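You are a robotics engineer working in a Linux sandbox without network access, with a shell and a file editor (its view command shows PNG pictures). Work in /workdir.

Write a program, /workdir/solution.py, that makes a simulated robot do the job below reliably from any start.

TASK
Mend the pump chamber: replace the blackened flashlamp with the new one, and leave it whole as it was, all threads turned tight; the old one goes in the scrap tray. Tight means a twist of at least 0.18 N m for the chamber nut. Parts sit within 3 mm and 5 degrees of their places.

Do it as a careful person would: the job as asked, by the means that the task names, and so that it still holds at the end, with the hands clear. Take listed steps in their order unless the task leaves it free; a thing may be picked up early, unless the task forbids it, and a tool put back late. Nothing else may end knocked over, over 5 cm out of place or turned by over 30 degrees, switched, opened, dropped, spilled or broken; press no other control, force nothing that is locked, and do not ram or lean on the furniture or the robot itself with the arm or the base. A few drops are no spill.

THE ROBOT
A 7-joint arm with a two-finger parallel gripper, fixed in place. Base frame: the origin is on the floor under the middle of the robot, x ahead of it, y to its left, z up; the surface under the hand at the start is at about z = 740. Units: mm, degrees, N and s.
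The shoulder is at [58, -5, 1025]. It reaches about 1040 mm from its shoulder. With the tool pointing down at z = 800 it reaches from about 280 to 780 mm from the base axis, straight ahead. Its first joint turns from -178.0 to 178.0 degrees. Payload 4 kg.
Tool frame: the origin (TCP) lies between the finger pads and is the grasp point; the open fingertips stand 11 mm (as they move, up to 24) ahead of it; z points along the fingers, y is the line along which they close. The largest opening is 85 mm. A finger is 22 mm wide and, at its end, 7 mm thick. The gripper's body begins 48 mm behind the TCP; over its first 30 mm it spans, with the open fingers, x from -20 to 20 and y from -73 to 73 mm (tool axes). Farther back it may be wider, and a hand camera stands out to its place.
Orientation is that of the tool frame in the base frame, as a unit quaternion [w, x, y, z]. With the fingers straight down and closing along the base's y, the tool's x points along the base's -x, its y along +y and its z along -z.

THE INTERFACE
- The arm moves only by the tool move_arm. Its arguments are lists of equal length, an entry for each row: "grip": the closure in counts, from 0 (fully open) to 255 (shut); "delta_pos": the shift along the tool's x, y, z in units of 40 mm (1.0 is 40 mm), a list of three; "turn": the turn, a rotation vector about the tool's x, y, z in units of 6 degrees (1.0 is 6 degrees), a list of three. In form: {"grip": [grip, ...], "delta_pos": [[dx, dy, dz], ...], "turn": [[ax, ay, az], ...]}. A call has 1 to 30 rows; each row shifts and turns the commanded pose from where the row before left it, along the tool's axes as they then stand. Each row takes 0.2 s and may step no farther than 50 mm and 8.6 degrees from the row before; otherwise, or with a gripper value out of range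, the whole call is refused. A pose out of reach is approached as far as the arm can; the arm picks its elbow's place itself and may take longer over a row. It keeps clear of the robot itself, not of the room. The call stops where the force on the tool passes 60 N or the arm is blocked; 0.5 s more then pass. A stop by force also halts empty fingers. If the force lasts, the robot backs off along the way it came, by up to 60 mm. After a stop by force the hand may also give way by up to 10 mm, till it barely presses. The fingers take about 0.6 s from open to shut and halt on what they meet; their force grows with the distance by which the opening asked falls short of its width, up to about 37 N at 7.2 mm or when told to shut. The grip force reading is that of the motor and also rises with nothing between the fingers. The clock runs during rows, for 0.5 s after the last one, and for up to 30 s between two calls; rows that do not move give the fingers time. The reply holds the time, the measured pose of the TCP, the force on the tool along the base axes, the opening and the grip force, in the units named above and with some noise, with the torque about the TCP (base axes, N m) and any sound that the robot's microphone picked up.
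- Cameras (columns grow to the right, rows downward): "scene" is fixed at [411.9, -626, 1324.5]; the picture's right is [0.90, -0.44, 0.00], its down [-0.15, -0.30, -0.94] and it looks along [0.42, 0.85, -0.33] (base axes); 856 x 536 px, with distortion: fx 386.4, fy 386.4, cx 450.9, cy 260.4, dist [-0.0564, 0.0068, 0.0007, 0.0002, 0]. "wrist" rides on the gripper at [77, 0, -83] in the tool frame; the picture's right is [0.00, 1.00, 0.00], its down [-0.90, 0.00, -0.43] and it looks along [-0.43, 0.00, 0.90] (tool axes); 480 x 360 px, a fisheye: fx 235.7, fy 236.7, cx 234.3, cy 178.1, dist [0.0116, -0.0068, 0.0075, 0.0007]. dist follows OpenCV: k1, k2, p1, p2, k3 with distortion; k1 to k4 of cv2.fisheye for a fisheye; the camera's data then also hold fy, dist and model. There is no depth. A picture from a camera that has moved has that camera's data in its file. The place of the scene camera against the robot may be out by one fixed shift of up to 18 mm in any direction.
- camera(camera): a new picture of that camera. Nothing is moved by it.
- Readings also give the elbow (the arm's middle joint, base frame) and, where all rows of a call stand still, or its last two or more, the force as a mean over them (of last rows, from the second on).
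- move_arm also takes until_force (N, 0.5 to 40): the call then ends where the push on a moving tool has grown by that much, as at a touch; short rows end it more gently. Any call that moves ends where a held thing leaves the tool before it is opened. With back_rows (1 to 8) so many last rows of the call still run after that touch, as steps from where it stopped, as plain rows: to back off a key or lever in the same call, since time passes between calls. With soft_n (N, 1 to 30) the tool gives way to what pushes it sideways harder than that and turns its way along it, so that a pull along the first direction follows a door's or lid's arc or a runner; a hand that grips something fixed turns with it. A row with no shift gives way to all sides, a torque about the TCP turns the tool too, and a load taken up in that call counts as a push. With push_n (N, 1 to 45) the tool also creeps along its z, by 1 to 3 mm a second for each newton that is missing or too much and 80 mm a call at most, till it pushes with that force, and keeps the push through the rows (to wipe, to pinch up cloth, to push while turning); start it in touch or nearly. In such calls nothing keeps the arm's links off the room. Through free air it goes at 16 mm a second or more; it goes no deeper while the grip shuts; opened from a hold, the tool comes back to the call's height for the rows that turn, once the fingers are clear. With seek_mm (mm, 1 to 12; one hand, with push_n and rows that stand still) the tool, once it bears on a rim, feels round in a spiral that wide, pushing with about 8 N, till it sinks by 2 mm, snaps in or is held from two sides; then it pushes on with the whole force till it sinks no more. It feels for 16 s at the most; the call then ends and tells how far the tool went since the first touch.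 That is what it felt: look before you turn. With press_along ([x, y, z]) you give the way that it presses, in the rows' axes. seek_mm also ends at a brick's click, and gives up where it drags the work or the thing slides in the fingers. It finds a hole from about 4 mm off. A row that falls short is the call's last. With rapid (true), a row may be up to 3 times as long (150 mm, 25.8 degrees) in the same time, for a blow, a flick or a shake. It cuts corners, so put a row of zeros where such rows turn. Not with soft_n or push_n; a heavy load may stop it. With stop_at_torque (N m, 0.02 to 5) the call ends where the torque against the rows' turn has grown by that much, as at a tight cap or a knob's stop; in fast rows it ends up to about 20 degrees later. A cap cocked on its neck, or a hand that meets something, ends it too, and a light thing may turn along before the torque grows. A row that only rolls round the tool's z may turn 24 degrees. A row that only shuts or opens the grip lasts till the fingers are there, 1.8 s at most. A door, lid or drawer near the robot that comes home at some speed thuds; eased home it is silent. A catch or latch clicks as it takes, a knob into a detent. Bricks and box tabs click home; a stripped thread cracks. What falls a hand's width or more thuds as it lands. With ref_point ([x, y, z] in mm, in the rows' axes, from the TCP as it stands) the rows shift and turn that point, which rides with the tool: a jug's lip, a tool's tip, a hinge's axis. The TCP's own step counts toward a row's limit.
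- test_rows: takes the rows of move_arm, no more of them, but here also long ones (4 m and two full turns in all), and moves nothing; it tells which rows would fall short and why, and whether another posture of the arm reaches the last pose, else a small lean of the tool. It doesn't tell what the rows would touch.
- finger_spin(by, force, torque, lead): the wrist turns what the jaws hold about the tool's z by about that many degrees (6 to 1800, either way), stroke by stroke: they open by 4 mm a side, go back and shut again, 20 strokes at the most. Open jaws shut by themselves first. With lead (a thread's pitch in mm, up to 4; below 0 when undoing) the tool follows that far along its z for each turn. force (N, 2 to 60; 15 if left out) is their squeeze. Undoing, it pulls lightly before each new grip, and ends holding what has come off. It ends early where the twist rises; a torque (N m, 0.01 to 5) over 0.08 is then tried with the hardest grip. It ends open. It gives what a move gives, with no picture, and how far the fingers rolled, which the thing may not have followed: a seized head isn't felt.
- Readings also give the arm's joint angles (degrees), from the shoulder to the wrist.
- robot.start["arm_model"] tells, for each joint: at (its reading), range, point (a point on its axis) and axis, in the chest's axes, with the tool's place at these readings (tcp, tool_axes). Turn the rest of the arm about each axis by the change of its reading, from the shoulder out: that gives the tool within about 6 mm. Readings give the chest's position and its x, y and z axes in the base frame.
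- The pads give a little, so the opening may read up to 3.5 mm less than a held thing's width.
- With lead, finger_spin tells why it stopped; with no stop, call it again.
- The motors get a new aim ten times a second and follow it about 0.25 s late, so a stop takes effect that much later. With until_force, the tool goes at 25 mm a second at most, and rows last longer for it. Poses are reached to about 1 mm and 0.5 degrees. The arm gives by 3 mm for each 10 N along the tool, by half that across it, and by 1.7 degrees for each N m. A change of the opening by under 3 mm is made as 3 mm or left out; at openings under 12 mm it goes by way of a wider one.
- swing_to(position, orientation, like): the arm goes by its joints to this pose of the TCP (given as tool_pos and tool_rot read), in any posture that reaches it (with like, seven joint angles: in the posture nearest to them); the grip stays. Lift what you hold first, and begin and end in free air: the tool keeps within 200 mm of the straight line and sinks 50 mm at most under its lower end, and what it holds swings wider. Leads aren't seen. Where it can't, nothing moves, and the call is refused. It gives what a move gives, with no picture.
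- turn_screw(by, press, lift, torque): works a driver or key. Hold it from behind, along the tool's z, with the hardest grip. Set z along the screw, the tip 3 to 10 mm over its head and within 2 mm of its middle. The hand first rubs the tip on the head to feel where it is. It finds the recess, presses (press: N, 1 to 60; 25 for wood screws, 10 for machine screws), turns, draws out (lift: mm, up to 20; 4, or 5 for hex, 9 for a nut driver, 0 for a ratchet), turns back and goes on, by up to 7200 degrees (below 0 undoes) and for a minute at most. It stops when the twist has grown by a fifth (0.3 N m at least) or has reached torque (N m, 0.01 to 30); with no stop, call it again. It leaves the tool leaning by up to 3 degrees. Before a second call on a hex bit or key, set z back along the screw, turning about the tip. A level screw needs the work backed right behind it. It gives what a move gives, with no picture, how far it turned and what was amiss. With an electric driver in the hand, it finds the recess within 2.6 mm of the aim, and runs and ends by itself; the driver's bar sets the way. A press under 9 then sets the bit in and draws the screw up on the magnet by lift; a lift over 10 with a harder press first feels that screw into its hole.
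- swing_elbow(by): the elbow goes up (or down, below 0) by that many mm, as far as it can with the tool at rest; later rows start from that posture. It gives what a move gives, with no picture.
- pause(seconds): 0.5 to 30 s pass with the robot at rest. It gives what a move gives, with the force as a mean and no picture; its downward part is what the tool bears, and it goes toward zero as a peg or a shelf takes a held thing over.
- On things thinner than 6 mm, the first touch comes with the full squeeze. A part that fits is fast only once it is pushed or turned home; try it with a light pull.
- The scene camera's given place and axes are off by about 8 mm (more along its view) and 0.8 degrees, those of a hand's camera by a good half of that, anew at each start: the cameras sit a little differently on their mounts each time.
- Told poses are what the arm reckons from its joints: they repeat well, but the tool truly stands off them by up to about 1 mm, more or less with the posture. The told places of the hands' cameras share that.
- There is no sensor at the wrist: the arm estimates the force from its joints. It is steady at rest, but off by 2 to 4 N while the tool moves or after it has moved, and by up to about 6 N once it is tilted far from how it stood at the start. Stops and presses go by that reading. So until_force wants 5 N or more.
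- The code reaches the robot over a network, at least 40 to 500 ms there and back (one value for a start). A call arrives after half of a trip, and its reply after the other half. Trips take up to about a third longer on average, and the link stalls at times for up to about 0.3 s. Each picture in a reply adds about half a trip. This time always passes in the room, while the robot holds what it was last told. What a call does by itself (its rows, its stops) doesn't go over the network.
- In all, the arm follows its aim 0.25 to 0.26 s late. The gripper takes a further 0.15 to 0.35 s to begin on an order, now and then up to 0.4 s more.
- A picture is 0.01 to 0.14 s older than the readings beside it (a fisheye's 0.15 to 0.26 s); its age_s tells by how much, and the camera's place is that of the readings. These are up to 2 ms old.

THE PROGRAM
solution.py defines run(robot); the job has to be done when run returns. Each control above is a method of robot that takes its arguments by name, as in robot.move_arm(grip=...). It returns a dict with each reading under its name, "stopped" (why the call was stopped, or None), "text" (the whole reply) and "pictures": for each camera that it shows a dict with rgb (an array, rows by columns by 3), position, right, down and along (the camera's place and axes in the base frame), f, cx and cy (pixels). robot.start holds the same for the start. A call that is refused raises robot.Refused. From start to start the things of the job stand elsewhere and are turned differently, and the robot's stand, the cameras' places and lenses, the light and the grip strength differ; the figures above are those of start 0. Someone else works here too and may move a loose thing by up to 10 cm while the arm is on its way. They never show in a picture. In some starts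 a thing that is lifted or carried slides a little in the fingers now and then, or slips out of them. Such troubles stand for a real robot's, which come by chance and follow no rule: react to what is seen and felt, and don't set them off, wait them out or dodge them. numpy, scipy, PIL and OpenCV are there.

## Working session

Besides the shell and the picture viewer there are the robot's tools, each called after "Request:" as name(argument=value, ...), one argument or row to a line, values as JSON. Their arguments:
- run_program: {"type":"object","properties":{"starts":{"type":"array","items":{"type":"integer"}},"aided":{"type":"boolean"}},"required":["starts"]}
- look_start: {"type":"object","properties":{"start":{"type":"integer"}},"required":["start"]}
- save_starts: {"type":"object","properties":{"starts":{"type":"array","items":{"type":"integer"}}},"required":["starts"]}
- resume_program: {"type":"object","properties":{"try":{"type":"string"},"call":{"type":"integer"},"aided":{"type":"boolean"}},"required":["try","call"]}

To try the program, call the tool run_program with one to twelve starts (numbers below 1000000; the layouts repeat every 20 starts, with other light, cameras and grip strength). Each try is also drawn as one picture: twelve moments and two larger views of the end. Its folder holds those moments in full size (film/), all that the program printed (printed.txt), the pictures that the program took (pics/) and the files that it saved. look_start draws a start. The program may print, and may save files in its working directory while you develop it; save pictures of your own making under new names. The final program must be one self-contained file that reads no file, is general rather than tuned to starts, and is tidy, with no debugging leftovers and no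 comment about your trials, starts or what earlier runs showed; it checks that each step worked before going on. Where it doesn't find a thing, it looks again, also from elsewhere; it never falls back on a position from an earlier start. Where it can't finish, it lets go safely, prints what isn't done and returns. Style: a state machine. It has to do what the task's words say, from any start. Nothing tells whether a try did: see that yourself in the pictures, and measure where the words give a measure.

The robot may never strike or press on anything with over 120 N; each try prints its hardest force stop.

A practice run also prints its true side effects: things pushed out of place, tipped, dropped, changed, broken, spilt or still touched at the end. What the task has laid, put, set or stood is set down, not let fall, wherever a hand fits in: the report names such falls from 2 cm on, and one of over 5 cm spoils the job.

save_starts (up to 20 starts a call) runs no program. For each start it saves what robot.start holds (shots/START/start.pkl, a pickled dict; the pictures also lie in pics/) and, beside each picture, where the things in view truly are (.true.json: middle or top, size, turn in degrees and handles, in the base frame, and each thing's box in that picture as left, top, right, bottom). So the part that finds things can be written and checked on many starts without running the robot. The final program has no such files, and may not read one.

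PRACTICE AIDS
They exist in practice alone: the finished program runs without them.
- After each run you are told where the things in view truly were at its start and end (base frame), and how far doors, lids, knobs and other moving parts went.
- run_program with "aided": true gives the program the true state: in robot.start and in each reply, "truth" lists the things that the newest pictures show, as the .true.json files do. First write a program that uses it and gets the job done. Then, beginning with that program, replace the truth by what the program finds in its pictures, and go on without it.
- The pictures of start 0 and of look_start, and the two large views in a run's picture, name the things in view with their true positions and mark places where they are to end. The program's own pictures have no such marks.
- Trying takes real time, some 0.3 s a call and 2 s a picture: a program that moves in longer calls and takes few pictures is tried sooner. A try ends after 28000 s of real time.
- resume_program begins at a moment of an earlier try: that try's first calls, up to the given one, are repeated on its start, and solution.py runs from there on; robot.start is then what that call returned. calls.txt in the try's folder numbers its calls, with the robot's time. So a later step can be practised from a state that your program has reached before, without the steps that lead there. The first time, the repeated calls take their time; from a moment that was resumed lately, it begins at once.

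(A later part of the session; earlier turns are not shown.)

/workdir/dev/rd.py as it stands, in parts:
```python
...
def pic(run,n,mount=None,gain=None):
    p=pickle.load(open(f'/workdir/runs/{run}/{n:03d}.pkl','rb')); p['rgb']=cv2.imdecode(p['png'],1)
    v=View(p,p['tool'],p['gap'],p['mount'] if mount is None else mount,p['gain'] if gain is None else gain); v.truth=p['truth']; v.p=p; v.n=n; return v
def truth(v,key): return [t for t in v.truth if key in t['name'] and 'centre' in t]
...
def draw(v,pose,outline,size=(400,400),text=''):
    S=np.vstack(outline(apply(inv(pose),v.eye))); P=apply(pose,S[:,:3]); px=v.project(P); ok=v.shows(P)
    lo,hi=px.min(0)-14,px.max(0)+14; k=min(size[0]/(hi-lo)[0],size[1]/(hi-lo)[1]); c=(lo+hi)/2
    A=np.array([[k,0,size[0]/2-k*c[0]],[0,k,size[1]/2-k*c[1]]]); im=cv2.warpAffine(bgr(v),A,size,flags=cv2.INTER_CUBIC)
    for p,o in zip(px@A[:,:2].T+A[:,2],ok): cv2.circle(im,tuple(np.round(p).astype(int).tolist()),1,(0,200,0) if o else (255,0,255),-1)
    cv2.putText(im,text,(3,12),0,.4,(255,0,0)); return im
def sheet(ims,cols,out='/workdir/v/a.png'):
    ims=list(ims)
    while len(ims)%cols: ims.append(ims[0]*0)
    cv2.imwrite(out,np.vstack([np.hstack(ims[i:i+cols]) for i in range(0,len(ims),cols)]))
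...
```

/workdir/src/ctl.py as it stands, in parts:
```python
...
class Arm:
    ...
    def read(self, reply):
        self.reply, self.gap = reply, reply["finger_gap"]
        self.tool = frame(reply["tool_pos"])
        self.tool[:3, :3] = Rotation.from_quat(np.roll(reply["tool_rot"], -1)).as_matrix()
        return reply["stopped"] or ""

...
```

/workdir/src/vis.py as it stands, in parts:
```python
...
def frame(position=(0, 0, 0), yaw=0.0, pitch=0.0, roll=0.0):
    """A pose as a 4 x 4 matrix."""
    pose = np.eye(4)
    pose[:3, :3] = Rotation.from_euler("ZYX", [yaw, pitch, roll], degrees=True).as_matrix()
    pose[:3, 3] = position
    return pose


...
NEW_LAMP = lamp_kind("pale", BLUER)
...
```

Request:
run_program(
  starts=[12,14,16,17,18,19,20,22,24,28,31,33],
  aided=true,
)

```text
start 12: the program ran to its end; ended at 2003 s after 673 calls; force stops 0; side effects: none; picture: runs/023_start12/film.png
truly, at the start (base frame, mm): new flashlamp middle [661.0, -85.0, 746.0], turned 175.0 degrees; chamber cover middle [540.0, -70.0, 783.0], turned -90.0 degrees; chamber nut middle [540.0, 11.0, 808.0], turned -90.0 degrees; chamber nut middle [540.0, -151.0, 808.0], turned -90.0 degrees; scrap tray top [638.0, 200.0, 744.0], turned -68.0 degrees; pump chamber leaflet middle [844.0, -181.0, 873.0], turned -89.0 degrees
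truly, at the end (base frame, mm): chamber cover middle [540.0, -70.0, 783.0], turned -90.0 degrees; chamber nut middle [540.0, 11.0, 808.0], turned 34.0 degrees; chamber nut middle [540.0, -151.0, 808.0], turned -6.0 degrees; blackened flashlamp middle [642.0, 201.0, 750.0], turned -68.0 degrees; scrap tray top [638.0, 200.0, 744.0], turned -68.0 degrees; pump chamber leaflet middle [844.0, -181.0, 873.0], turned -89.0 degrees; scrap tray middle [638.0, 200.0, 751.0], turned -68.0 degrees
[1541] Another go to turn the nuts tight: the twist on a nut reads too low
[1642] Another go to turn the nuts tight: the twist on a nut reads too low
[1744] Another go to turn the nuts tight: the twist on a nut reads too low
[1845] Another go to turn the nuts tight: the twist on a nut reads too low
[1896] Another go to turn the nuts tight: the twist on a nut reads too low
[1946] Another go to turn the nuts tight: the twist on a nut reads too low
[1996] Another go to turn the nuts tight: the twist on a nut reads too low
[2000] Stopped: too many goes to turn the nuts tight. Not done: turn the nuts tight; look the work over.

start 14: the program ran to its end; ended at 2172 s after 807 calls; force stops 0; side effects: none; picture: runs/023_start14/film.png
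truly, at the start (base frame, mm): new flashlamp middle [720.0, -61.0, 746.0], turned -96.0 degrees; chamber cover middle [590.0, 30.0, 783.0], turned -90.0 degrees; chamber nut middle [590.0, 111.0, 808.0], turned -90.0 degrees; chamber nut middle [590.0, -51.0, 808.0], turned -90.0 degrees; scrap tray top [700.0, 263.0, 744.0], turned -87.0 degrees; pump chamber leaflet middle [877.0, -77.0, 873.0], turned -93.0 degrees
truly, at the end (base frame, mm): chamber cover middle [590.0, 30.0, 783.0], turned -90.0 degrees; chamber nut middle [590.0, 111.0, 808.0], turned 119.0 degrees; chamber nut middle [590.0, -51.0, 808.0], turned 156.0 degrees; blackened flashlamp middle [703.0, 262.0, 750.0], turned -87.0 degrees; scrap tray top [700.0, 263.0, 744.0], turned -87.0 degrees; scrap tray middle [700.0, 263.0, 751.0], turned -87.0 degrees; pump chamber leaflet middle [877.0, -77.0, 873.0], turned -93.0 degrees; blue lens cap middle [559.0, 442.0, 746.0], turned -90.0 degrees; red lens cap middle [623.0, 442.0, 746.0], turned -90.0 degrees; yellow lens cap middle [495.0, 442.0, 746.0], turned -90.0 degrees; purple lens cap middle [687.0, 442.0, 746.0], turned -90.0 degrees; green lens cap middle [751.0, 442.0, 746.0], turned -90.0 degrees; microscope leaflet middle [901.0, 360.0, 873.0], turned 90.0 degrees
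[311] Another go to take off the nuts: stopped in row 6: the force on the tool changed by as much as was asked; the commanded pose now lies on the row's line, as far along as the tool got
[638] Another go to take off the nuts: stopped in row 6: the force on the tool changed by as much as was asked; the commanded pose now lies on the row's line, as far along as the tool got
[1584] Another go to turn the nuts tight: the twist on a nut reads too low
[1679] Another go to turn the nuts tight: the twist on a nut reads too low
[1775] Another go to turn the nuts tight: the twist on a nut reads too low
[1868] Another go to turn the nuts tight: the twist on a nut reads too low
[1969] Another go to turn the nuts tight: the twist on a nut reads too low
[2068] Another go to turn the nuts tight: the twist on a nut reads too low
[2165] Another go to turn the nuts tight: the twist on a nut reads too low
[2169] Stopped: too many goes to turn the nuts tight. Not done: turn the nuts tight; look the work over.

start 16: the program ran to its end; ended at 1865 s after 622 calls; force stops 0; side effects: none; picture: runs/023_start16/film.png
truly, at the start (base frame, mm): new flashlamp middle [479.0, -173.0, 746.0], turned 36.0 degrees; chamber cover middle [490.0, -20.0, 783.0], turned -90.0 degrees; chamber nut middle [490.0, 61.0, 808.0], turned -90.0 degrees; chamber nut middle [490.0, -101.0, 808.0], turned -90.0 degrees; scrap tray top [555.0, 221.0, 744.0], turned -70.0 degrees; pump chamber leaflet middle [806.0, -141.0, 873.0], turned -88.0 degrees; scrap tray middle [555.0, 221.0, 751.0], turned -70.0 degrees
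truly, at the end (base frame, mm): chamber cover middle [490.0, -20.0, 783.0], turned -90.0 degrees; chamber nut middle [490.0, 61.0, 808.0], turned -79.0 degrees; chamber nut middle [490.0, -101.0, 808.0], turned 15.0 degrees; blackened flashlamp middle [555.0, 221.0, 750.0], turned -70.0 degrees; scrap tray top [555.0, 221.0, 744.0], turned -70.0 degrees; scrap tray middle [555.0, 221.0, 751.0], turned -70.0 degrees; pump chamber leaflet middle [806.0, -141.0, 873.0], turned -88.0 degrees
[1512] Another go to turn the nuts tight: the twist on a nut reads too low
[1611] Another go to turn the nuts tight: the twist on a nut reads too low
[1706] Another go to turn the nuts tight: the twist on a nut reads too low
[1803] Another go to turn the nuts tight: the twist on a nut reads too low
[1864] The new lamp is in, the chamber is shut and tight, and the old lamp is in the scrap tray.

start 17: the program ran to its end; ended at 655 s after 174 calls; force stops 0; side effects: none; picture: runs/023_start17/film.png
truly, at the start (base frame, mm): new flashlamp middle [381.0, -110.0, 746.0], turned -5.0 degrees; chamber cover middle [440.0, 30.0, 783.0], turned -90.0 degrees; chamber nut middle [440.0, 111.0, 808.0], turned -90.0 degrees; chamber nut middle [440.0, -51.0, 808.0], turned -90.0 degrees; scrap tray top [540.0, 169.0, 744.0], turned -83.0 degrees; pump chamber leaflet middle [738.0, -79.0, 873.0], turned -89.0 degrees
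truly, at the end (base frame, mm): new flashlamp middle [381.0, -110.0, 746.0], turned -5.0 degrees; chamber cover middle [440.0, 30.0, 783.0], turned -90.0 degrees; chamber nut middle [360.0, 80.0, 747.0], turned 18.0 degrees; chamber nut middle [532.0, 46.0, 747.0], turned 59.0 degrees; scrap tray top [540.0, 169.0, 744.0], turned -83.0 degrees; scrap tray middle [540.0, 169.0, 751.0], turned -83.0 degrees; pump chamber leaflet middle [738.0, -79.0, 873.0], turned -89.0 degrees
[63] Another go to take off the nuts: the bench has no room for the nut
[327] Another go to take off the nuts: the bench has no room for the nut
[609] Another go to take off the cover: the bench has no room for the cover
[616] Another go to take off the cover: the bench has no room for the cover
[622] Another go to take off the cover: the bench has no room for the cover
[629] Another go to take off the cover: the bench has no room for the cover
[636] Another go to take off the cover: the bench has no room for the cover
[642] Another go to take off the cover: the bench has no room for the cover
[649] Another go to take off the cover: the bench has no room for the cover
[652] Stopped: too many goes to take off the cover. Not done: take off the cover; take out the reflector; find the red contact; lay the old lamp in the scrap tray; fit the new lamp; put back the reflector; put back the cover; set the nuts on their studs; screw the nuts down; turn the nuts tight; look the work over.

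start 18: the program ran to its end; ended at 2113 s after 820 calls; force stops 0; side effects: none; picture: runs/023_start18/film.png
truly, at the start (base frame, mm): new flashlamp middle [571.0, 36.0, 746.0], turned 134.0 degrees; chamber cover middle [440.0, -20.0, 783.0], turned -90.0 degrees; chamber nut middle [440.0, 61.0, 808.0], turned -90.0 degrees; chamber nut middle [440.0, -101.0, 808.0], turned -90.0 degrees; scrap tray top [561.0, 256.0, 744.0], turned -67.0 degrees; pump chamber leaflet middle [744.0, -135.0, 873.0], turned -90.0 degrees
truly, at the end (base frame, mm): chamber cover middle [440.0, -20.0, 783.0], turned -90.0 degrees; chamber nut middle [440.0, 61.0, 808.0], turned 157.0 degrees; chamber nut middle [440.0, -101.0, 808.0], turned -19.0 degrees; blackened flashlamp middle [562.0, 257.0, 750.0], turned -67.0 degrees; scrap tray top [561.0, 256.0, 744.0], turned -67.0 degrees; scrap tray middle [561.0, 256.0, 751.0], turned -67.0 degrees; blue lens cap middle [409.0, 392.0, 746.0], turned -90.0 degrees; red lens cap middle [473.0, 392.0, 746.0], turned -90.0 degrees; pump chamber leaflet middle [744.0, -135.0, 873.0], turned -90.0 degrees; yellow lens cap middle [345.0, 392.0, 746.0], turned -90.0 degrees; purple lens cap middle [537.0, 392.0, 746.0], turned -90.0 degrees; green lens cap middle [601.0, 392.0, 746.0], turned -90.0 degrees; microscope leaflet middle [751.0, 310.0, 873.0], turned 90.0 degrees
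[555] Another go to take off the nuts: stopped in row 5: the force on the tool changed by as much as was asked; the commanded pose now lies on the row's line, as far along as the tool got
[952] Another go to set the nuts on their studs: the nut is no longer between the fingers
[1560] Another go to turn the nuts tight: the twist on a nut reads too low
[1652] Another go to turn the nuts tight: the twist on a nut reads too low
[1745] Another go to turn the nuts tight: the twist on a nut reads too low
[1836] Another go to turn the nuts tight: the twist on a nut reads too low
[1926] Another go to turn the nuts tight: the twist on a nut reads too low
[2017] Another go to turn the nuts tight: the twist on a nut reads too low
[2107] Another go to turn the nuts tight: the twist on a nut reads too low
[2110] Stopped: too many goes to turn the nuts tight. Not done: turn the nuts tight; look the work over.

start 19: the program ran to its end; ended at 1273 s after 489 calls; force stops 0; side effects: none; picture: runs/023_start19/film.png
truly, at the start (base frame, mm): new flashlamp middle [665.0, -132.0, 746.0], turned 81.0 degrees; chamber cover middle [540.0, -70.0, 783.0], turned -90.0 degrees; chamber nut middle [540.0, 11.0, 808.0], turned -90.0 degrees; chamber nut middle [540.0, -151.0, 808.0], turned -90.0 degrees; scrap tray top [669.0, 148.0, 744.0], turned -102.0 degrees
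truly, at the end (base frame, mm): chamber cover middle [539.0, -70.0, 783.0], turned -90.0 degrees; chamber nut middle [632.0, 12.0, 747.0], turned 58.0 degrees; chamber nut middle [616.0, -105.0, 747.0], turned 19.0 degrees; blackened flashlamp middle [673.0, 147.0, 750.0], turned -102.0 degrees; scrap tray top [669.0, 148.0, 744.0], turned -102.0 degrees; pump chamber leaflet middle [831.0, -183.0, 873.0], turned -92.0 degrees; scrap tray middle [669.0, 148.0, 751.0], turned -102.0 degrees; blue cage plate middle [1012.0, -60.0, 745.0], turned 90.0 degrees; microscope leaflet middle [851.0, 260.0, 873.0], turned 90.0 degrees
[866] Another go to fit the new lamp: the new lamp would not go down into its place
[964] Another go to fit the new lamp: the new lamp would not go down into its place
[1059] Another go to put back the reflector: the reflector is no longer between the fingers
[1171] Another go to set the nuts on their studs: stopped in row 29: the force on the tool changed by as much as was asked; the commanded pose now lies on the row's line, as far along as the tool got
[1186] Another go to set the nuts on their studs: stopped in row 29: the force on the tool changed by as much as was asked; the commanded pose now lies on the row's line, as far along as the tool got
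[1202] Another go to set the nuts on their studs: stopped in row 28: the force on the tool changed by as much as was asked; the commanded pose now lies on the row's line, as far along as the tool got
[1217] Another go to set the nuts on their studs: stopped in row 28: the force on the tool changed by as much as was asked; the commanded pose now lies on the row's line, as far along as the tool got
[1233] Another go to set the nuts on their studs: stopped in row 28: the force on the tool changed by as much as was asked; the commanded pose now lies on the row's line, as far along as the tool got
[1249] Another go to set the nuts on their studs: stopped in row 29: the force on the tool changed by as much as was asked; the commanded pose now lies on the row's line, as far along as the tool got
[1264] Another go to set the nuts on their studs: stopped in row 29: the force on the tool changed by as much as was asked; the commanded pose now lies on the row's line, as far along as the tool got
[1269] Stopped: too many goes to set the nuts on their studs. Not done: set the nuts on their studs; screw the nuts down; turn the nuts tight; look the work over.

start 20: the program ran to its end; ended at 1774 s after 633 calls; force stops 0; side effects: none; picture: runs/023_start20/film.png
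truly, at the start (base frame, mm): new flashlamp middle [567.0, -98.0, 746.0], turned 57.0 degrees; chamber cover middle [440.0, -20.0, 783.0], turned -90.0 degrees; chamber nut middle [440.0, 61.0, 808.0], turned -90.0 degrees; chamber nut middle [440.0, -101.0, 808.0], turned -90.0 degrees; scrap tray top [435.0, 219.0, 744.0], turned -53.0 degrees; pump chamber leaflet middle [743.0, -136.0, 873.0], turned -92.0 degrees
truly, at the end (base frame, mm): chamber cover middle [440.0, -20.0, 783.0], turned -90.0 degrees; chamber nut middle [440.0, 61.0, 808.0], turned 80.0 degrees; chamber nut middle [440.0, -101.0, 808.0], turned 16.0 degrees; blackened flashlamp middle [432.0, 218.0, 750.0], turned -53.0 degrees; scrap tray top [435.0, 219.0, 744.0], turned -53.0 degrees; pump chamber leaflet middle [743.0, -136.0, 873.0], turned -92.0 degrees; scrap tray middle [435.0, 219.0, 751.0], turned -53.0 degrees
[1405] Another go to turn the nuts tight: the twist on a nut reads too low
[1494] Another go to turn the nuts tight: the twist on a nut reads too low
[1582] Another go to turn the nuts tight: the twist on a nut reads too low
[1629] Another go to turn the nuts tight: the twist on a nut reads too low
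[1676] Another go to turn the nuts tight: the twist on a nut reads too low
[1721] Another go to turn the nuts tight: the twist on a nut reads too low
[1768] Another go to turn the nuts tight: the twist on a nut reads too low
[1771] Stopped: too many goes to turn the nuts tight. Not done: turn the nuts tight; look the work over.

start 22: the program ran to its end; ended at 2028 s after 664 calls; force stops 0; side effects: none; picture: runs/023_start22/film.png
truly, at the start (base frame, mm): new flashlamp middle [585.0, -15.0, 746.0], turned 114.0 degrees; chamber cover middle [490.0, -20.0, 783.0], turned -90.0 degrees; chamber nut middle [490.0, 61.0, 808.0], turned -90.0 degrees; chamber nut middle [490.0, -101.0, 808.0], turned -90.0 degrees; scrap tray top [573.0, 225.0, 744.0], turned -107.0 degrees; pump chamber leaflet middle [782.0, -125.0, 873.0], turned -92.0 degrees
truly, at the end (base frame, mm): chamber cover middle [490.0, -20.0, 783.0], turned -90.0 degrees; chamber nut middle [490.0, 61.0, 808.0], turned 58.0 degrees; chamber nut middle [490.0, -101.0, 808.0], turned 154.0 degrees; blackened flashlamp middle [577.0, 224.0, 750.0], turned -107.0 degrees; scrap tray top [573.0, 225.0, 744.0], turned -107.0 degrees; pump chamber leaflet middle [782.0, -125.0, 873.0], turned -92.0 degrees; scrap tray middle [573.0, 225.0, 751.0], turned -107.0 degrees
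[311] Another go to take off the nuts: stopped in row 5: the force on the tool changed by as much as was asked; the commanded pose now lies on the row's line, as far along as the tool got
[1600] Another go to turn the nuts tight: the twist on a nut reads too low
[1704] Another go to turn the nuts tight: the twist on a nut reads too low
[1810] Another go to turn the nuts tight: the twist on a nut reads too low
[1862] Another go to turn the nuts tight: the twist on a nut reads too low
[1914] Another go to turn the nuts tight: the twist on a nut reads too low
[1966] Another go to turn the nuts tight: the twist on a nut reads too low
[2020] Another go to turn the nuts tight: the twist on a nut reads too low
[2024] Stopped: too many goes to turn the nuts tight. Not done: turn the nuts tight; look the work over.

start 24: the program ran to its end; ended at 963 s after 310 calls; force stops 0; side effects: none; picture: runs/023_start24/film.png
truly, at the start (base frame, mm): new flashlamp middle [518.0, -173.0, 746.0], turned -1.0 degrees; chamber cover middle [490.0, -20.0, 783.0], turned -90.0 degrees; chamber nut middle [490.0, 61.0, 808.0], turned -90.0 degrees; chamber nut middle [490.0, -101.0, 808.0], turned -90.0 degrees; scrap tray top [602.0, 165.0, 744.0], turned -73.0 degrees; pump chamber leaflet middle [804.0, -133.0, 873.0], turned -84.0 degrees
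truly, at the end (base frame, mm): chamber cover middle [490.0, -20.0, 783.0], turned -90.0 degrees; chamber nut middle [509.0, 142.0, 747.0], turned 78.0 degrees; chamber nut middle [412.0, -120.0, 747.0], turned 37.0 degrees; blackened flashlamp middle [604.0, 166.0, 750.0], turned -73.0 degrees; scrap tray top [602.0, 165.0, 744.0], turned -73.0 degrees; scrap tray middle [602.0, 165.0, 751.0], turned -73.0 degrees; pump chamber leaflet middle [804.0, -133.0, 873.0], turned -84.0 degrees
[866] Another go to set the nuts on their studs: stopped in row 30: the force on the tool changed by as much as was asked; the commanded pose now lies on the row's line, as far along as the tool got
[881] Another go to set the nuts on their studs: stopped in row 30: the force on the tool changed by as much as was asked; the commanded pose now lies on the row's line, as far along as the tool got
[896] Another go to set the nuts on their studs: stopped in row 28: the force on the tool changed by as much as was asked; the commanded pose now lies on the row's line, as far along as the tool got
[910] Another go to set the nuts on their studs: stopped in row 29: the force on the tool changed by as much as was asked; the commanded pose now lies on the row's line, as far along as the tool got
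[925] Another go to set the nuts on their studs: stopped in row 29: the force on the tool changed by as much as was asked; the commanded pose now lies on the row's line, as far along as the tool got
[940] Another go to set the nuts on their studs: stopped in row 28: the force on the tool changed by as much as was asked; the commanded pose now lies on the row's line, as far along as the tool got
[955] Another go to set the nuts on their studs: stopped in row 29: the force on the tool changed by as much as was asked; the commanded pose now lies on the row's line, as far along as the tool got
[959] Stopped: too many goes to set the nuts on their studs. Not done: set the nuts on their studs; screw the nuts down; turn the nuts tight; look the work over.

start 28: the program ran to its end; ended at 806 s after 247 calls; force stops 0; side effects: none; picture: runs/023_start28/film.png
truly, at the start (base frame, mm): new flashlamp middle [650.0, 23.0, 746.0], turned 147.0 degrees; chamber cover middle [540.0, 80.0, 783.0], turned -90.0 degrees; chamber nut middle [540.0, 161.0, 808.0], turned -90.0 degrees; chamber nut middle [540.0, -1.0, 808.0], turned -90.0 degrees; scrap tray top [624.0, 354.0, 744.0], turned -83.0 degrees
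truly, at the end (base frame, mm): new flashlamp middle [650.0, 23.0, 746.0], turned 147.0 degrees; ceramic reflector middle [637.0, 125.0, 755.0], turned -90.0 degrees; chamber cover middle [450.0, 80.0, 757.0], turned -90.0 degrees; chamber nut middle [615.0, 212.0, 747.0], turned 143.0 degrees; chamber nut middle [614.0, -49.0, 747.0], turned 180.0 degrees; blackened flashlamp middle [540.0, 80.0, 780.0], turned -90.0 degrees; scrap tray top [624.0, 354.0, 744.0], turned -83.0 degrees; scrap tray middle [624.0, 354.0, 751.0], turned -83.0 degrees; red lens cap middle [573.0, 492.0, 746.0], turned -90.0 degrees; purple lens cap middle [637.0, 492.0, 746.0], turned -90.0 degrees; blue lens cap middle [509.0, 492.0, 746.0], turned -90.0 degrees; green lens cap middle [701.0, 492.0, 746.0], turned -90.0 degrees; yellow lens cap middle [445.0, 492.0, 746.0], turned -90.0 degrees; microscope leaflet middle [851.0, 410.0, 873.0], turned 90.0 degrees; pump chamber leaflet middle [845.0, -32.0, 873.0], turned -90.0 degrees
[293] Another go to take off the nuts: stopped in row 5: the force on the tool changed by as much as was asked; the commanded pose now lies on the row's line, as far along as the tool got
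[606] Another go to take off the nuts: stopped in row 5: the force on the tool changed by as much as was asked; the commanded pose now lies on the row's line, as far along as the tool got
[778] Another go to lay the old lamp in the scrap tray: the pose is out of reach
[782] Another go to lay the old lamp in the scrap tray: the pose is out of reach
[785] Another go to lay the old lamp in the scrap tray: the pose is out of reach
[789] Another go to lay the old lamp in the scrap tray: the pose is out of reach
[793] Another go to lay the old lamp in the scrap tray: the pose is out of reach
[796] Another go to lay the old lamp in the scrap tray: the pose is out of reach
[800] Another go to lay the old lamp in the scrap tray: the pose is out of reach
[803] Stopped: too many goes to lay the old lamp in the scrap tray. Not done: lay the old lamp in the scrap tray; fit the new lamp; put back the reflector; put back the cover; set the nuts on their studs; screw the nuts down; turn the nuts tight; look the work over.

start 31: the program ran to its end; ended at 811 s after 202 calls; force stops 0; side effects: none; picture: runs/023_start31/film.png
truly, at the start (base frame, mm): new flashlamp middle [652.0, -266.0, 746.0], turned 116.0 degrees; chamber cover middle [640.0, -70.0, 783.0], turned -90.0 degrees; chamber nut middle [640.0, 11.0, 808.0], turned -90.0 degrees; chamber nut middle [640.0, -151.0, 808.0], turned -90.0 degrees; scrap tray top [755.0, 207.0, 744.0], turned -75.0 degrees; yellow lens cap middle [545.0, 342.0, 746.0], turned -90.0 degrees; blue lens cap middle [609.0, 342.0, 746.0], turned -90.0 degrees
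truly, at the end (base frame, mm): new flashlamp middle [652.0, -266.0, 746.0], turned 116.0 degrees; ceramic reflector middle [720.0, -70.0, 755.0], turned -90.0 degrees; chamber cover middle [550.0, -69.0, 757.0], turned -90.0 degrees; chamber nut middle [731.0, 13.0, 747.0], turned -60.0 degrees; chamber nut middle [731.0, -152.0, 747.0], turned 16.0 degrees; blackened flashlamp middle [640.0, -70.0, 780.0], turned -90.0 degrees; scrap tray top [755.0, 207.0, 744.0], turned -75.0 degrees; scrap tray middle [755.0, 207.0, 751.0], turned -75.0 degrees; purple lens cap middle [737.0, 342.0, 746.0], turned -90.0 degrees; green lens cap middle [801.0, 342.0, 746.0], turned -90.0 degrees; red lens cap middle [673.0, 342.0, 746.0], turned -90.0 degrees; blue lens cap middle [609.0, 342.0, 746.0], turned -90.0 degrees; microscope leaflet middle [951.0, 260.0, 873.0], turned 90.0 degrees; yellow lens cap middle [545.0, 342.0, 746.0], turned -90.0 degrees; pump chamber leaflet middle [941.0, -174.0, 873.0], turned -90.0 degrees
[775] Another go to lay the old lamp in the scrap tray: the pose is out of reach
[781] Another go to lay the old lamp in the scrap tray: the pose is out of reach
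[785] Another go to lay the old lamp in the scrap tray: the pose is out of reach
[790] Another go to lay the old lamp in the scrap tray: the pose is out of reach
[794] Another go to lay the old lamp in the scrap tray: the pose is out of reach
[799] Another go to lay the old lamp in the scrap tray: the pose is out of reach
[804] Another go to lay the old lamp in the scrap tray: the pose is out of reach
[807] Stopped: too many goes to lay the old lamp in the scrap tray. Not done: lay the old lamp in the scrap tray; fit the new lamp; put back the reflector; put back the cover; set the nuts on their studs; screw the nuts down; turn the nuts tight; look the work over.

start 33: the program ran to its end; ended at 920 s after 306 calls; force stops 0; side effects: none; picture: runs/023_start33/film.png
truly, at the start (base frame, mm): new flashlamp middle [566.0, 8.0, 746.0], turned -87.0 degrees; chamber cover middle [440.0, 30.0, 783.0], turned -90.0 degrees; chamber nut middle [440.0, 111.0, 808.0], turned -90.0 degrees; chamber nut middle [440.0, -51.0, 808.0], turned -90.0 degrees; scrap tray top [501.0, 294.0, 744.0], turned -98.0 degrees; yellow lens cap middle [345.0, 442.0, 746.0], turned -90.0 degrees; blue lens cap middle [409.0, 442.0, 746.0], turned -90.0 degrees; red lens cap middle [473.0, 442.0, 746.0], turned -90.0 degrees; scrap tray middle [501.0, 294.0, 751.0], turned -98.0 degrees; purple lens cap middle [537.0, 442.0, 746.0], turned -90.0 degrees; green lens cap middle [601.0, 442.0, 746.0], turned -90.0 degrees
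truly, at the end (base frame, mm): chamber cover middle [439.0, 31.0, 783.0], turned -90.0 degrees; chamber nut middle [514.0, 56.0, 747.0], turned 100.0 degrees; chamber nut middle [515.0, -6.0, 747.0], turned 59.0 degrees; blackened flashlamp middle [500.0, 295.0, 750.0], turned -98.0 degrees; scrap tray top [501.0, 294.0, 744.0], turned -98.0 degrees; pump chamber leaflet middle [731.0, -75.0, 873.0], turned -93.0 degrees; scrap tray middle [501.0, 294.0, 751.0], turned -98.0 degrees; blue cage plate middle [912.0, 40.0, 745.0], turned 90.0 degrees; microscope leaflet middle [751.0, 360.0, 873.0], turned 90.0 degrees
[829] Another go to set the nuts on their studs: stopped in row 28: the force on the tool changed by as much as was asked; the commanded pose now lies on the row's line, as far along as the tool got
[843] Another go to set the nuts on their studs: stopped in row 28: the force on the tool changed by as much as was asked; the commanded pose now lies on the row's line, as far along as the tool got
[857] Another go to set the nuts on their studs: stopped in row 28: the force on the tool changed by as much as was asked; the commanded pose now lies on the row's line, as far along as the tool got
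[871] Another go to set the nuts on their studs: stopped in row 28: the force on the tool changed by as much as was asked; the commanded pose now lies on the row's line, as far along as the tool got
[885] Another go to set the nuts on their studs: stopped in row 29: the force on the tool changed by as much as was asked; the commanded pose now lies on the row's line, as far along as the tool got
[899] Another go to set the nuts on their studs: stopped in row 28: the force on the tool changed by as much as was asked; the commanded pose now lies on the row's line, as far along as the tool got
[913] Another go to set the nuts on their studs: stopped in row 29: the force on the tool changed by as much as was asked; the commanded pose now lies on the row's line, as far along as the tool got
[917] Stopped: too many goes to set the nuts on their studs. Not done: set the nuts on their studs; screw the nuts down; turn the nuts tight; look the work over.
```

```bash
cd /workdir && grep -h tighten runs/023_start{12,14,18}/log.txt | grep -v PRINT | cut -c1-170 | head -12; echo; grep -E "spin|STOP|felt|sees|PRINT" runs/023_start14/log.txt | sed -n 2,22p | cut -c1-150; echo; grep -E "spin|STOP|felt|sees|PRINT" runs/023_start28/log.txt | sed -n 2,18p | cut -c1-150; grep -h " cal " runs/023_*/log.txt | cut -c1-75
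```

```text
 1492.2 tighten -0.11 [-0.02, 0.05, -0.3, -0.24, -0.37, -0.25, -0.11, 0.04, 0.05, -0.01, -0.18, 0.02, -0.26, -0.07, -0.07, -0.19, -0.13, 0.06, -0.35, -0.37, -0.09]
 1541.0 tighten 0.08 [-0.01, 0.1, -0.09, 0.2, -0.1, -0.09, -0.06, -0.03, -0.11, -0.04, 0.04, 0.12, -0.17, -0.06, 0.01, 0.1, 0.18, -0.14, 0.18, 0.09, -0.06]
 1591.8 tighten -0.01 [-0.06, -0.07, 0.05, -0.02, 0.01, -0.1, 0.02, 0.05, 0.08, -0.17, 0.02, -0.11, 0.0, -0.03, -0.02, -0.03, 0.15, -0.04, -0.24, 0.03, -0.07]
 1642.0 tighten 0.01 [-0.11, 0.06, 0.24, -0.12, 0.02, 0.04, 0.06, -0.14, 0.06, 0.15, -0.11, -0.15, -0.09, -0.06, 0.0, -0.08, 0.27, -0.11, -0.18, -0.09, -0.06]
 1692.9 tighten -0.02 [0.02, 0.15, -0.14, 0.1, -0.17, -0.06, -0.05, -0.08, -0.13, 0.17, -0.09, -0.19, 0.14, 0.05, -0.08, 0.2, 0.03, 0.16, -0.06, -0.29, -0.05]
 1743.7 tighten 0.13 [-0.01, 0.01, 0.11, -0.08, 0.32, 0.15, -0.13, -0.1, 0.09, 0.11, 0.12, -0.13, -0.15, -0.12, 0.02, -0.12, 0.12, 0.2, -0.1, -0.09, 0.01]
 1793.9 tighten 0.06 [-0.05, 0.05, -0.12, 0.1, -0.22, -0.14, -0.06, 0.06, -0.06, 0.22, 0.26, -0.12, 0.19, 0.01, -0.13, 0.02, 0.11, 0.08, -0.22, -0.16, -0.14]
 1844.8 tighten 0.23 [0.0, 0.17, 0.15, 0.08, -0.05, -0.04, -0.07, 0.03, 0.27, 0.11, -0.09, 0.17, 0.18, -0.1, 0.0, 0.15, 0.47, 0.17, 0.29, 0.38, -0.07]
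 1895.5 tighten 0.06 [0.03, -0.1, 0.19, -0.03, -0.07, -0.1, -0.07, -0.14, -0.03, 0.21, 0.03, 0.12, -0.23, -0.04, 0.04, 0.11, 0.11, 0.27, 0.19, -0.12, 0.08]
 1945.7 tighten 0.05 [-0.18, -0.19, 0.09, 0.15, 0.22, 0.03, 0.09, -0.16, -0.31, -0.08, 0.2, 0.19, 0.17, -0.01, -0.06, -0.09, 0.04, 0.01, 0.08, 0.02, 0.05]
 1996.0 tighten 0.1 [-0.06, -0.15, 0.16, -0.27, -0.27, -0.09, -0.12, -0.15, -0.16, 0.28, 0.13, 0.18, 0.3, 0.04, 0.01, 0.09, -0.09, 0.04, -0.01, 0.01, -0.12]
 1538.2 tighten -0.01 [0.11, -0.06, 0.14, 0.18, 0.07, -0.02, 0.1, 0.13, 0.13, 0.13, 0.12, 0.06, -0.22, 0.05, 0.03, -0.13, 0.17, 0.41, 0.13, 0.31, 0.25]

   79.3 felt 815.5 75.2
   82.4 sees approach nut seated #17 True q 0.67 shift [0.04, -0.03] true-est [-0.4, 1.0, -0.5] yaw -90.0 tilt 0
   86.7 sees approach nut seated #18 True q 0.9 shift [0.09, 0.2] true-est [-0.5, 0.8, -0.5] yaw -90.0 tilt 0
  153.7 spin -1080.0 ('', 730.0) [590.0, -52.1, 830.1] 38.4 0.0
  223.1 spin -1080.0 ('', 730.0) [590.6, -51.8, 832.3] 38.4 0.0
  291.1 spin -700.0 ('', 700.0) [590.9, -51.6, 833.8] 38.8 0.0
  303.1 sees approach nut seated #19 True q 1.0 shift [0.07, 0.16] true-est [-0.5, 0.6, -0.5] yaw -93.0 tilt 0
  307.0 sees approach nut seated #20 True q 0.98 shift [-0.07, -0.22] true-est [-0.5, 0.8, -0.5] yaw -93.0 tilt 0
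  310.9 PRINT Another go to take off the nuts: stopped in row 6: the force on the tool changed by as much as was asked; the commanded pose now lies on
  336.4 felt 821.4 81.1
  339.2 sees approach nut seated #23 True q 1.0 shift [-0.19, -0.01] true-est [-0.3, 0.8, -0.4] yaw -93.0 tilt 0
  343.1 sees approach nut seated #24 True q 0.98 shift [0.21, 0.34] true-est [-0.5, 0.5, -0.4] yaw -93.0 tilt 0
  357.0 STOP it has come off its thread and is still held
  357.0 spin -180.0 ('it has come off its thread and is still held', 180.0) [589.8, -52.0, 839.9] 26.0 35.5
  387.3 sees transfer nut loose #28 True q 1.0 shift [0.87, -0.27] true-est [-0.2, 0.4, -0.3] yaw 177.0 tilt 0
  408.1 felt 815.6 75.3
  411.4 sees approach nut seated #31 True q 0.67 shift [0.06, -0.0] true-est [-0.7, 1.0, -0.6] yaw -90.0 tilt 0
  415.7 sees approach nut seated #32 True q 0.84 shift [-0.06, -0.0] true-est [-0.6, 1.0, -0.6] yaw -90.0 tilt 0
  484.1 spin -1080.0 ('', 750.0) [590.5, 109.9, 831.4] 38.4 0.0
  554.5 spin -1080.0 ('', 750.0) [591.0, 110.4, 833.2] 38.8 0.0
  621.8 spin -624.0 ('', 624.0) [591.0, 110.4, 835.1] 38.8 0.0

   65.8 felt 814.5 75.2
   68.7 sees approach nut seated #16 True q 0.67 shift [0.18, -0.39] true-est [-0.1, 0.2, 0.5] yaw -90.0 tilt 0
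   72.7 sees approach nut seated #17 True q 0.89 shift [-0.18, -0.15] true-est [0.1, 0.3, 0.5] yaw -90.0 tilt 0
  138.4 spin -1080.0 ('', 750.0) [540.5, -1.0, 831.0] 38.4 0.0
  207.9 spin -1080.0 ('', 750.0) [540.3, -1.4, 832.8] 38.4 0.0
  275.2 spin -660.0 ('', 660.0) [540.1, -1.1, 835.0] 38.4 0.1
  285.8 sees approach nut seated #18 True q 1.0 shift [0.39, 0.04] true-est [-0.3, 0.3, 0.5] yaw -91.0 tilt 0
  289.4 sees approach nut seated #19 True q 0.97 shift [-0.14, -0.23] true-est [-0.2, 0.5, 0.5] yaw -91.0 tilt 0
  292.8 PRINT Another go to take off the nuts: stopped in row 5: the force on the tool changed by as much as was asked; the commanded pose now lies on
  316.6 felt 820.7 81.4
  319.5 sees approach nut seated #22 True q 1.0 shift [0.23, 0.05] true-est [-0.4, 0.5, 0.3] yaw -91.0 tilt 0
  323.1 sees approach nut seated #23 True q 0.99 shift [-0.15, -0.22] true-est [-0.3, 0.7, 0.3] yaw -91.0 tilt 0
  336.4 STOP it has come off its thread and is still held
  336.4 spin -180.0 ('it has come off its thread and is still held', 180.0) [540.3, -1.4, 838.6] 26.0 42.7
  365.8 sees transfer nut loose #27 True q 1.0 shift [-0.18, 0.5] true-est [0.1, 0.7, 0.7] yaw 180.0 tilt 0
  386.2 felt 814.6 75.3
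  389.1 sees approach nut seated #30 True q 0.67 shift [-0.05, -0.38] true-est [-0.3, 0.2, 0.4] yaw -90.0 tilt 0
   40.6 cal [-1.86, 4.64, 3.72] [540.4, -70.71, 739.9] -90.17 [1.0, 1.0, 1.
   37.1 cal [1.04, 4.79, -1.32] [590.52, 29.04, 740.3] -90.1 [1.0, 1.0, 1.0
   37.0 cal [-7.68, 4.8, 5.26] [490.49, -20.29, 740.2] -90.03 [1.0, 1.0, 1.
   37.6 cal [2.34, -4.15, -2.71] [440.47, 30.49, 740.1] -90.05 [1.0, 1.0, 1
   37.3 cal [-2.17, 1.34, -0.94] [439.83, -20.12, 739.8] -90.12 [1.0, 1.0, 
   40.3 cal [-1.69, 0.11, -6.34] [540.26, -70.07, 739.9] -90.13 [1.0, 1.0, 
   35.7 cal [1.03, 1.21, 9.49] [439.65, -19.95, 739.9] -90.04 [1.0, 1.0, 1.
   41.4 cal [-4.62, 3.39, 9.32] [491.07, -20.7, 740.3] -90.09 [1.0, 1.0, 1.
   38.0 cal [-1.13, 0.46, -1.81] [489.76, -20.06, 739.9] -90.01 [1.0, 1.0, 
   34.8 cal [-2.31, -5.6, -5.88] [540.19, 79.83, 739.3] -90.05 [1.0, 1.0, 1
   43.2 cal [-3.75, 1.79, 9.57] [639.98, -69.92, 740.1] -90.0 [1.0, 1.0, 1.
   35.8 cal [-0.92, -3.47, -7.71] [439.86, 29.74, 739.7] -90.12 [1.0, 1.0, 
```

```bash
cd /workdir && awk '$1>755 && $1<1045' runs/023_start19/log.txt | cut -c1-135 | grep -v "z 5[0-9]" | head -60
```

```text
  760.6 sees approach new lamp loose #55 True q 0.76 shift [-0.13, -0.07] true-est [-0.6, 0.6, 0.1] yaw 81.0 tilt 0
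  762.8 sees pick_up new lamp loose #56 True q 0.74 shift [0.43, 0.2] true-est [-0.0, 0.4, 0.1] yaw 81.0 tilt 0
  768.4 hold new lamp #57 [0.65, 18.13] pitch 0.0 z 95.07 None true-est [-0.3, 1.1, -1.0] yaw 81.0 tilt 0
  775.4 hold new lamp #58 [2.4, 16.82] pitch 0.0 z 96.38 None true-est [-0.4, -2.3, -2.3] yaw -91.0 tilt 0
  784.2 touch True [-0.35, 0.56, 13.08] [-1.9, 0.9, 2.1]
  784.2 hold new lamp #59 [2.03, 13.82] pitch 0.0 z 49.08 None true-est [0.1, -2.2, -4.0] yaw -90.0 tilt 3
  791.7 touch True [0.15, 0.7, 15.58] [-0.7, 1.5, 2.7]
  791.7 hold new lamp #61 [2.03, 13.82] pitch 0.0 z 48.58 None true-est [-0.3, -2.7, -4.5] yaw -90.0 tilt 4
  799.3 touch True [-0.05, -0.0, 15.68] [-0.4, 0.8, 1.2]
  799.3 hold new lamp #63 [2.03, 13.82] pitch 0.0 z 48.68 None true-est [-0.2, -2.1, -4.6] yaw -90.0 tilt 4
  806.9 touch True [0.44, -0.1, 15.68] [-0.7, 1.2, 1.3]
  806.9 hold new lamp #65 [2.03, 13.82] pitch 0.0 z 48.68 None true-est [0.2, -2.7, -4.6] yaw -90.0 tilt 4
  814.4 touch True [-0.65, -0.1, 15.28] [-1.3, 1.1, 1.4]
  814.4 hold new lamp #67 [2.03, 13.82] pitch 0.0 z 48.28 None true-est [-0.3, -1.9, -4.2] yaw -90.0 tilt 4
  822.0 touch True [0.45, -0.3, 15.68] [-0.6, 1.7, 2.1]
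  822.0 hold new lamp #69 [2.03, 13.82] pitch 0.0 z 48.68 None true-est [0.1, -2.6, -4.6] yaw -90.0 tilt 4
  829.5 touch True [0.05, 0.1, 15.48] [-0.4, 1.6, 1.1]
  829.5 hold new lamp #71 [2.03, 13.82] pitch 0.0 z 48.48 None true-est [-0.3, -2.4, -4.4] yaw -90.0 tilt 4
  837.5 touch True [0.34, 0.1, 14.08] [-0.5, 2.1, 0.8]
  837.5 hold new lamp #73 [2.03, 13.82] pitch 0.0 z 47.08 None true-est [-0.6, -2.6, -4.0] yaw -90.0 tilt 3
  839.5 lower new lamp False dz 15.18
  848.0 park new lamp [0.0, 118.0, 6.0]
  848.0 hold new lamp #76 [2.03, 13.82] pitch 0.0 z 236.09 None true-est [-2.7, 0.2, -4.0] yaw 180.0 tilt 2
  852.6 hold new lamp #77 [1.31, 14.79] pitch 0.0 z 97.31 None true-est [0.4, -2.0, -3.2] yaw -90.0 tilt 3
  863.9 touch True [0.04, -1.05, 12.11] [-0.5, 0.1, 2.1]
  863.9 hold new lamp #78 [1.31, 14.79] pitch 0.0 z 11.1 None true-est [-0.4, -1.5, -3.0] yaw -90.0 tilt 2
  865.8 lower new lamp False dz 14.2
  865.8 PRINT Another go to fit the new lamp: the new lamp would not go down into its place
  870.7 hold new lamp #79 [1.31, 14.79] pitch 0.0 z 97.11 None true-est [-0.6, -1.4, -3.0] yaw -90.0 tilt 2
  873.7 hold new lamp #80 [3.12, 13.96] pitch -0.0 z 97.94 None true-est [-0.4, -3.5, -3.8] yaw -90.0 tilt 2
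  881.9 touch True [-0.05, 1.29, 16.34] [0.5, 0.9, 0.8]
  881.9 hold new lamp #81 [1.52, 14.98] pitch -0.0 z 48.31 None true-est [-0.2, -1.5, -2.2] yaw -90.0 tilt 3
  888.7 touch True [-0.36, 0.19, 15.82] [-0.5, -0.3, 1.2]
  888.7 hold new lamp #83 [1.52, 14.98] pitch -0.0 z 48.83 None true-est [0.2, -2.1, -2.7] yaw -90.0 tilt 2
  896.4 touch True [0.15, -0.41, 15.62] [0.2, -0.6, 1.2]
  896.4 hold new lamp #85 [1.52, 14.98] pitch -0.0 z 48.62 None true-est [0.5, -1.7, -2.5] yaw -90.0 tilt 3
  904.6 touch True [0.54, 0.62, 11.37] [-1.4, -0.4, 0.2]
  904.6 hold new lamp #87 [1.15, 14.73] pitch -0.0 z 44.38 None true-est [0.2, -1.5, -3.3] yaw -90.0 tilt 2
  912.2 touch True [0.14, 0.02, 15.97] [-0.7, 0.3, 0.3]
  912.2 hold new lamp #89 [1.15, 14.73] pitch -0.0 z 48.96 None true-est [-0.2, -1.9, -2.9] yaw -90.0 tilt 3
  919.2 touch True [-0.46, -0.29, 16.07] [0.0, 0.8, 1.6]
  919.2 hold new lamp #91 [1.15, 14.73] pitch -0.0 z 49.07 None true-est [0.1, -1.7, -3.0] yaw -90.0 tilt 2
  926.7 touch True [0.35, 0.02, 15.17] [-0.8, 1.8, 0.7]
  926.7 hold new lamp #93 [1.15, 14.73] pitch -0.0 z 48.16 None true-est [-0.6, -1.3, -3.1] yaw -90.0 tilt 3
  935.3 touch True [-0.36, 0.52, 10.97] [-0.2, 1.1, 1.7]
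  935.3 hold new lamp #95 [1.15, 14.73] pitch -0.0 z 43.98 None true-est [0.1, -1.2, -2.9] yaw -90.0 tilt 3
  937.5 lower new lamp False dz 14.37
  946.0 park new lamp [14.0, 118.0, 6.0]
  946.0 hold new lamp #98 [1.15, 14.73] pitch -0.0 z 235.37 None true-est [-1.9, -0.6, -2.3] yaw 180.0 tilt 3
  950.6 hold new lamp #99 [1.15, 14.73] pitch -0.0 z 96.96 None true-est [0.0, -1.8, -2.9] yaw -91.0 tilt 4
  962.0 touch True [-0.32, -0.91, 11.07] [0.2, 1.6, 1.9]
  962.0 hold new lamp #100 [1.15, 14.73] pitch -0.0 z 10.06 None true-est [0.1, -1.7, -3.0] yaw -90.0 tilt 4
  964.3 lower new lamp False dz 13.26
  964.3 PRINT Another go to fit the new lamp: the new lamp would not go down into its place
  969.0 hold new lamp #101 [1.15, 14.73] pitch -0.0 z 97.38 None true-est [0.1, -1.4, -3.3] yaw -90.0 tilt 3
  972.0 hold new lamp #102 [1.15, 14.73] pitch -0.0 z 97.26 None true-est [0.3, -1.1, -3.2] yaw -90.0 tilt 4
  980.7 touch True [0.54, 0.22, 14.47] [-0.9, 0.9, 1.2]
  980.7 hold new lamp #103 [1.72, 12.86] pitch -0.0 z 49.34 None true-est [0.1, -1.7, -4.2] yaw -90.0 tilt 8
  988.3 touch True [-0.15, -0.11, 15.54] [-1.6, 1.4, 1.3]
  988.3 hold new lamp #105 [2.28, 12.47] pitch -0.0 z 48.93 None true-est [-0.2, -2.4, -4.8] yaw -90.0 tilt 8
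```

```bash
cd /workdir/dev && cat > t9.py <<'E'
from rd import *
ims=[]
for run,ns in (('023_start19',(56,57,58)),('023_start20',None)):
    if ns is None:
        ns=[int(x) for x in re.findall(r'hold new lamp #(\d+)',open(f'../runs/{run}/log.txt').read())][:3]
    for n in ns:
        v=pic(run,n); back=truth(v,'new')[0]['yaw']
        d=frame(yaw=back)[:3,0]@v.tool[:3,0]<0
        pose=v.tool@frame((0,0,19.3),180*d,roll=180)
        ims.append(draw(v,pose,NEW_LAMP.outline,(260,560),f'{run} {n} {d}'))
sheet(ims,6)
E
python3 t9.py
```

```text
(no output)
```

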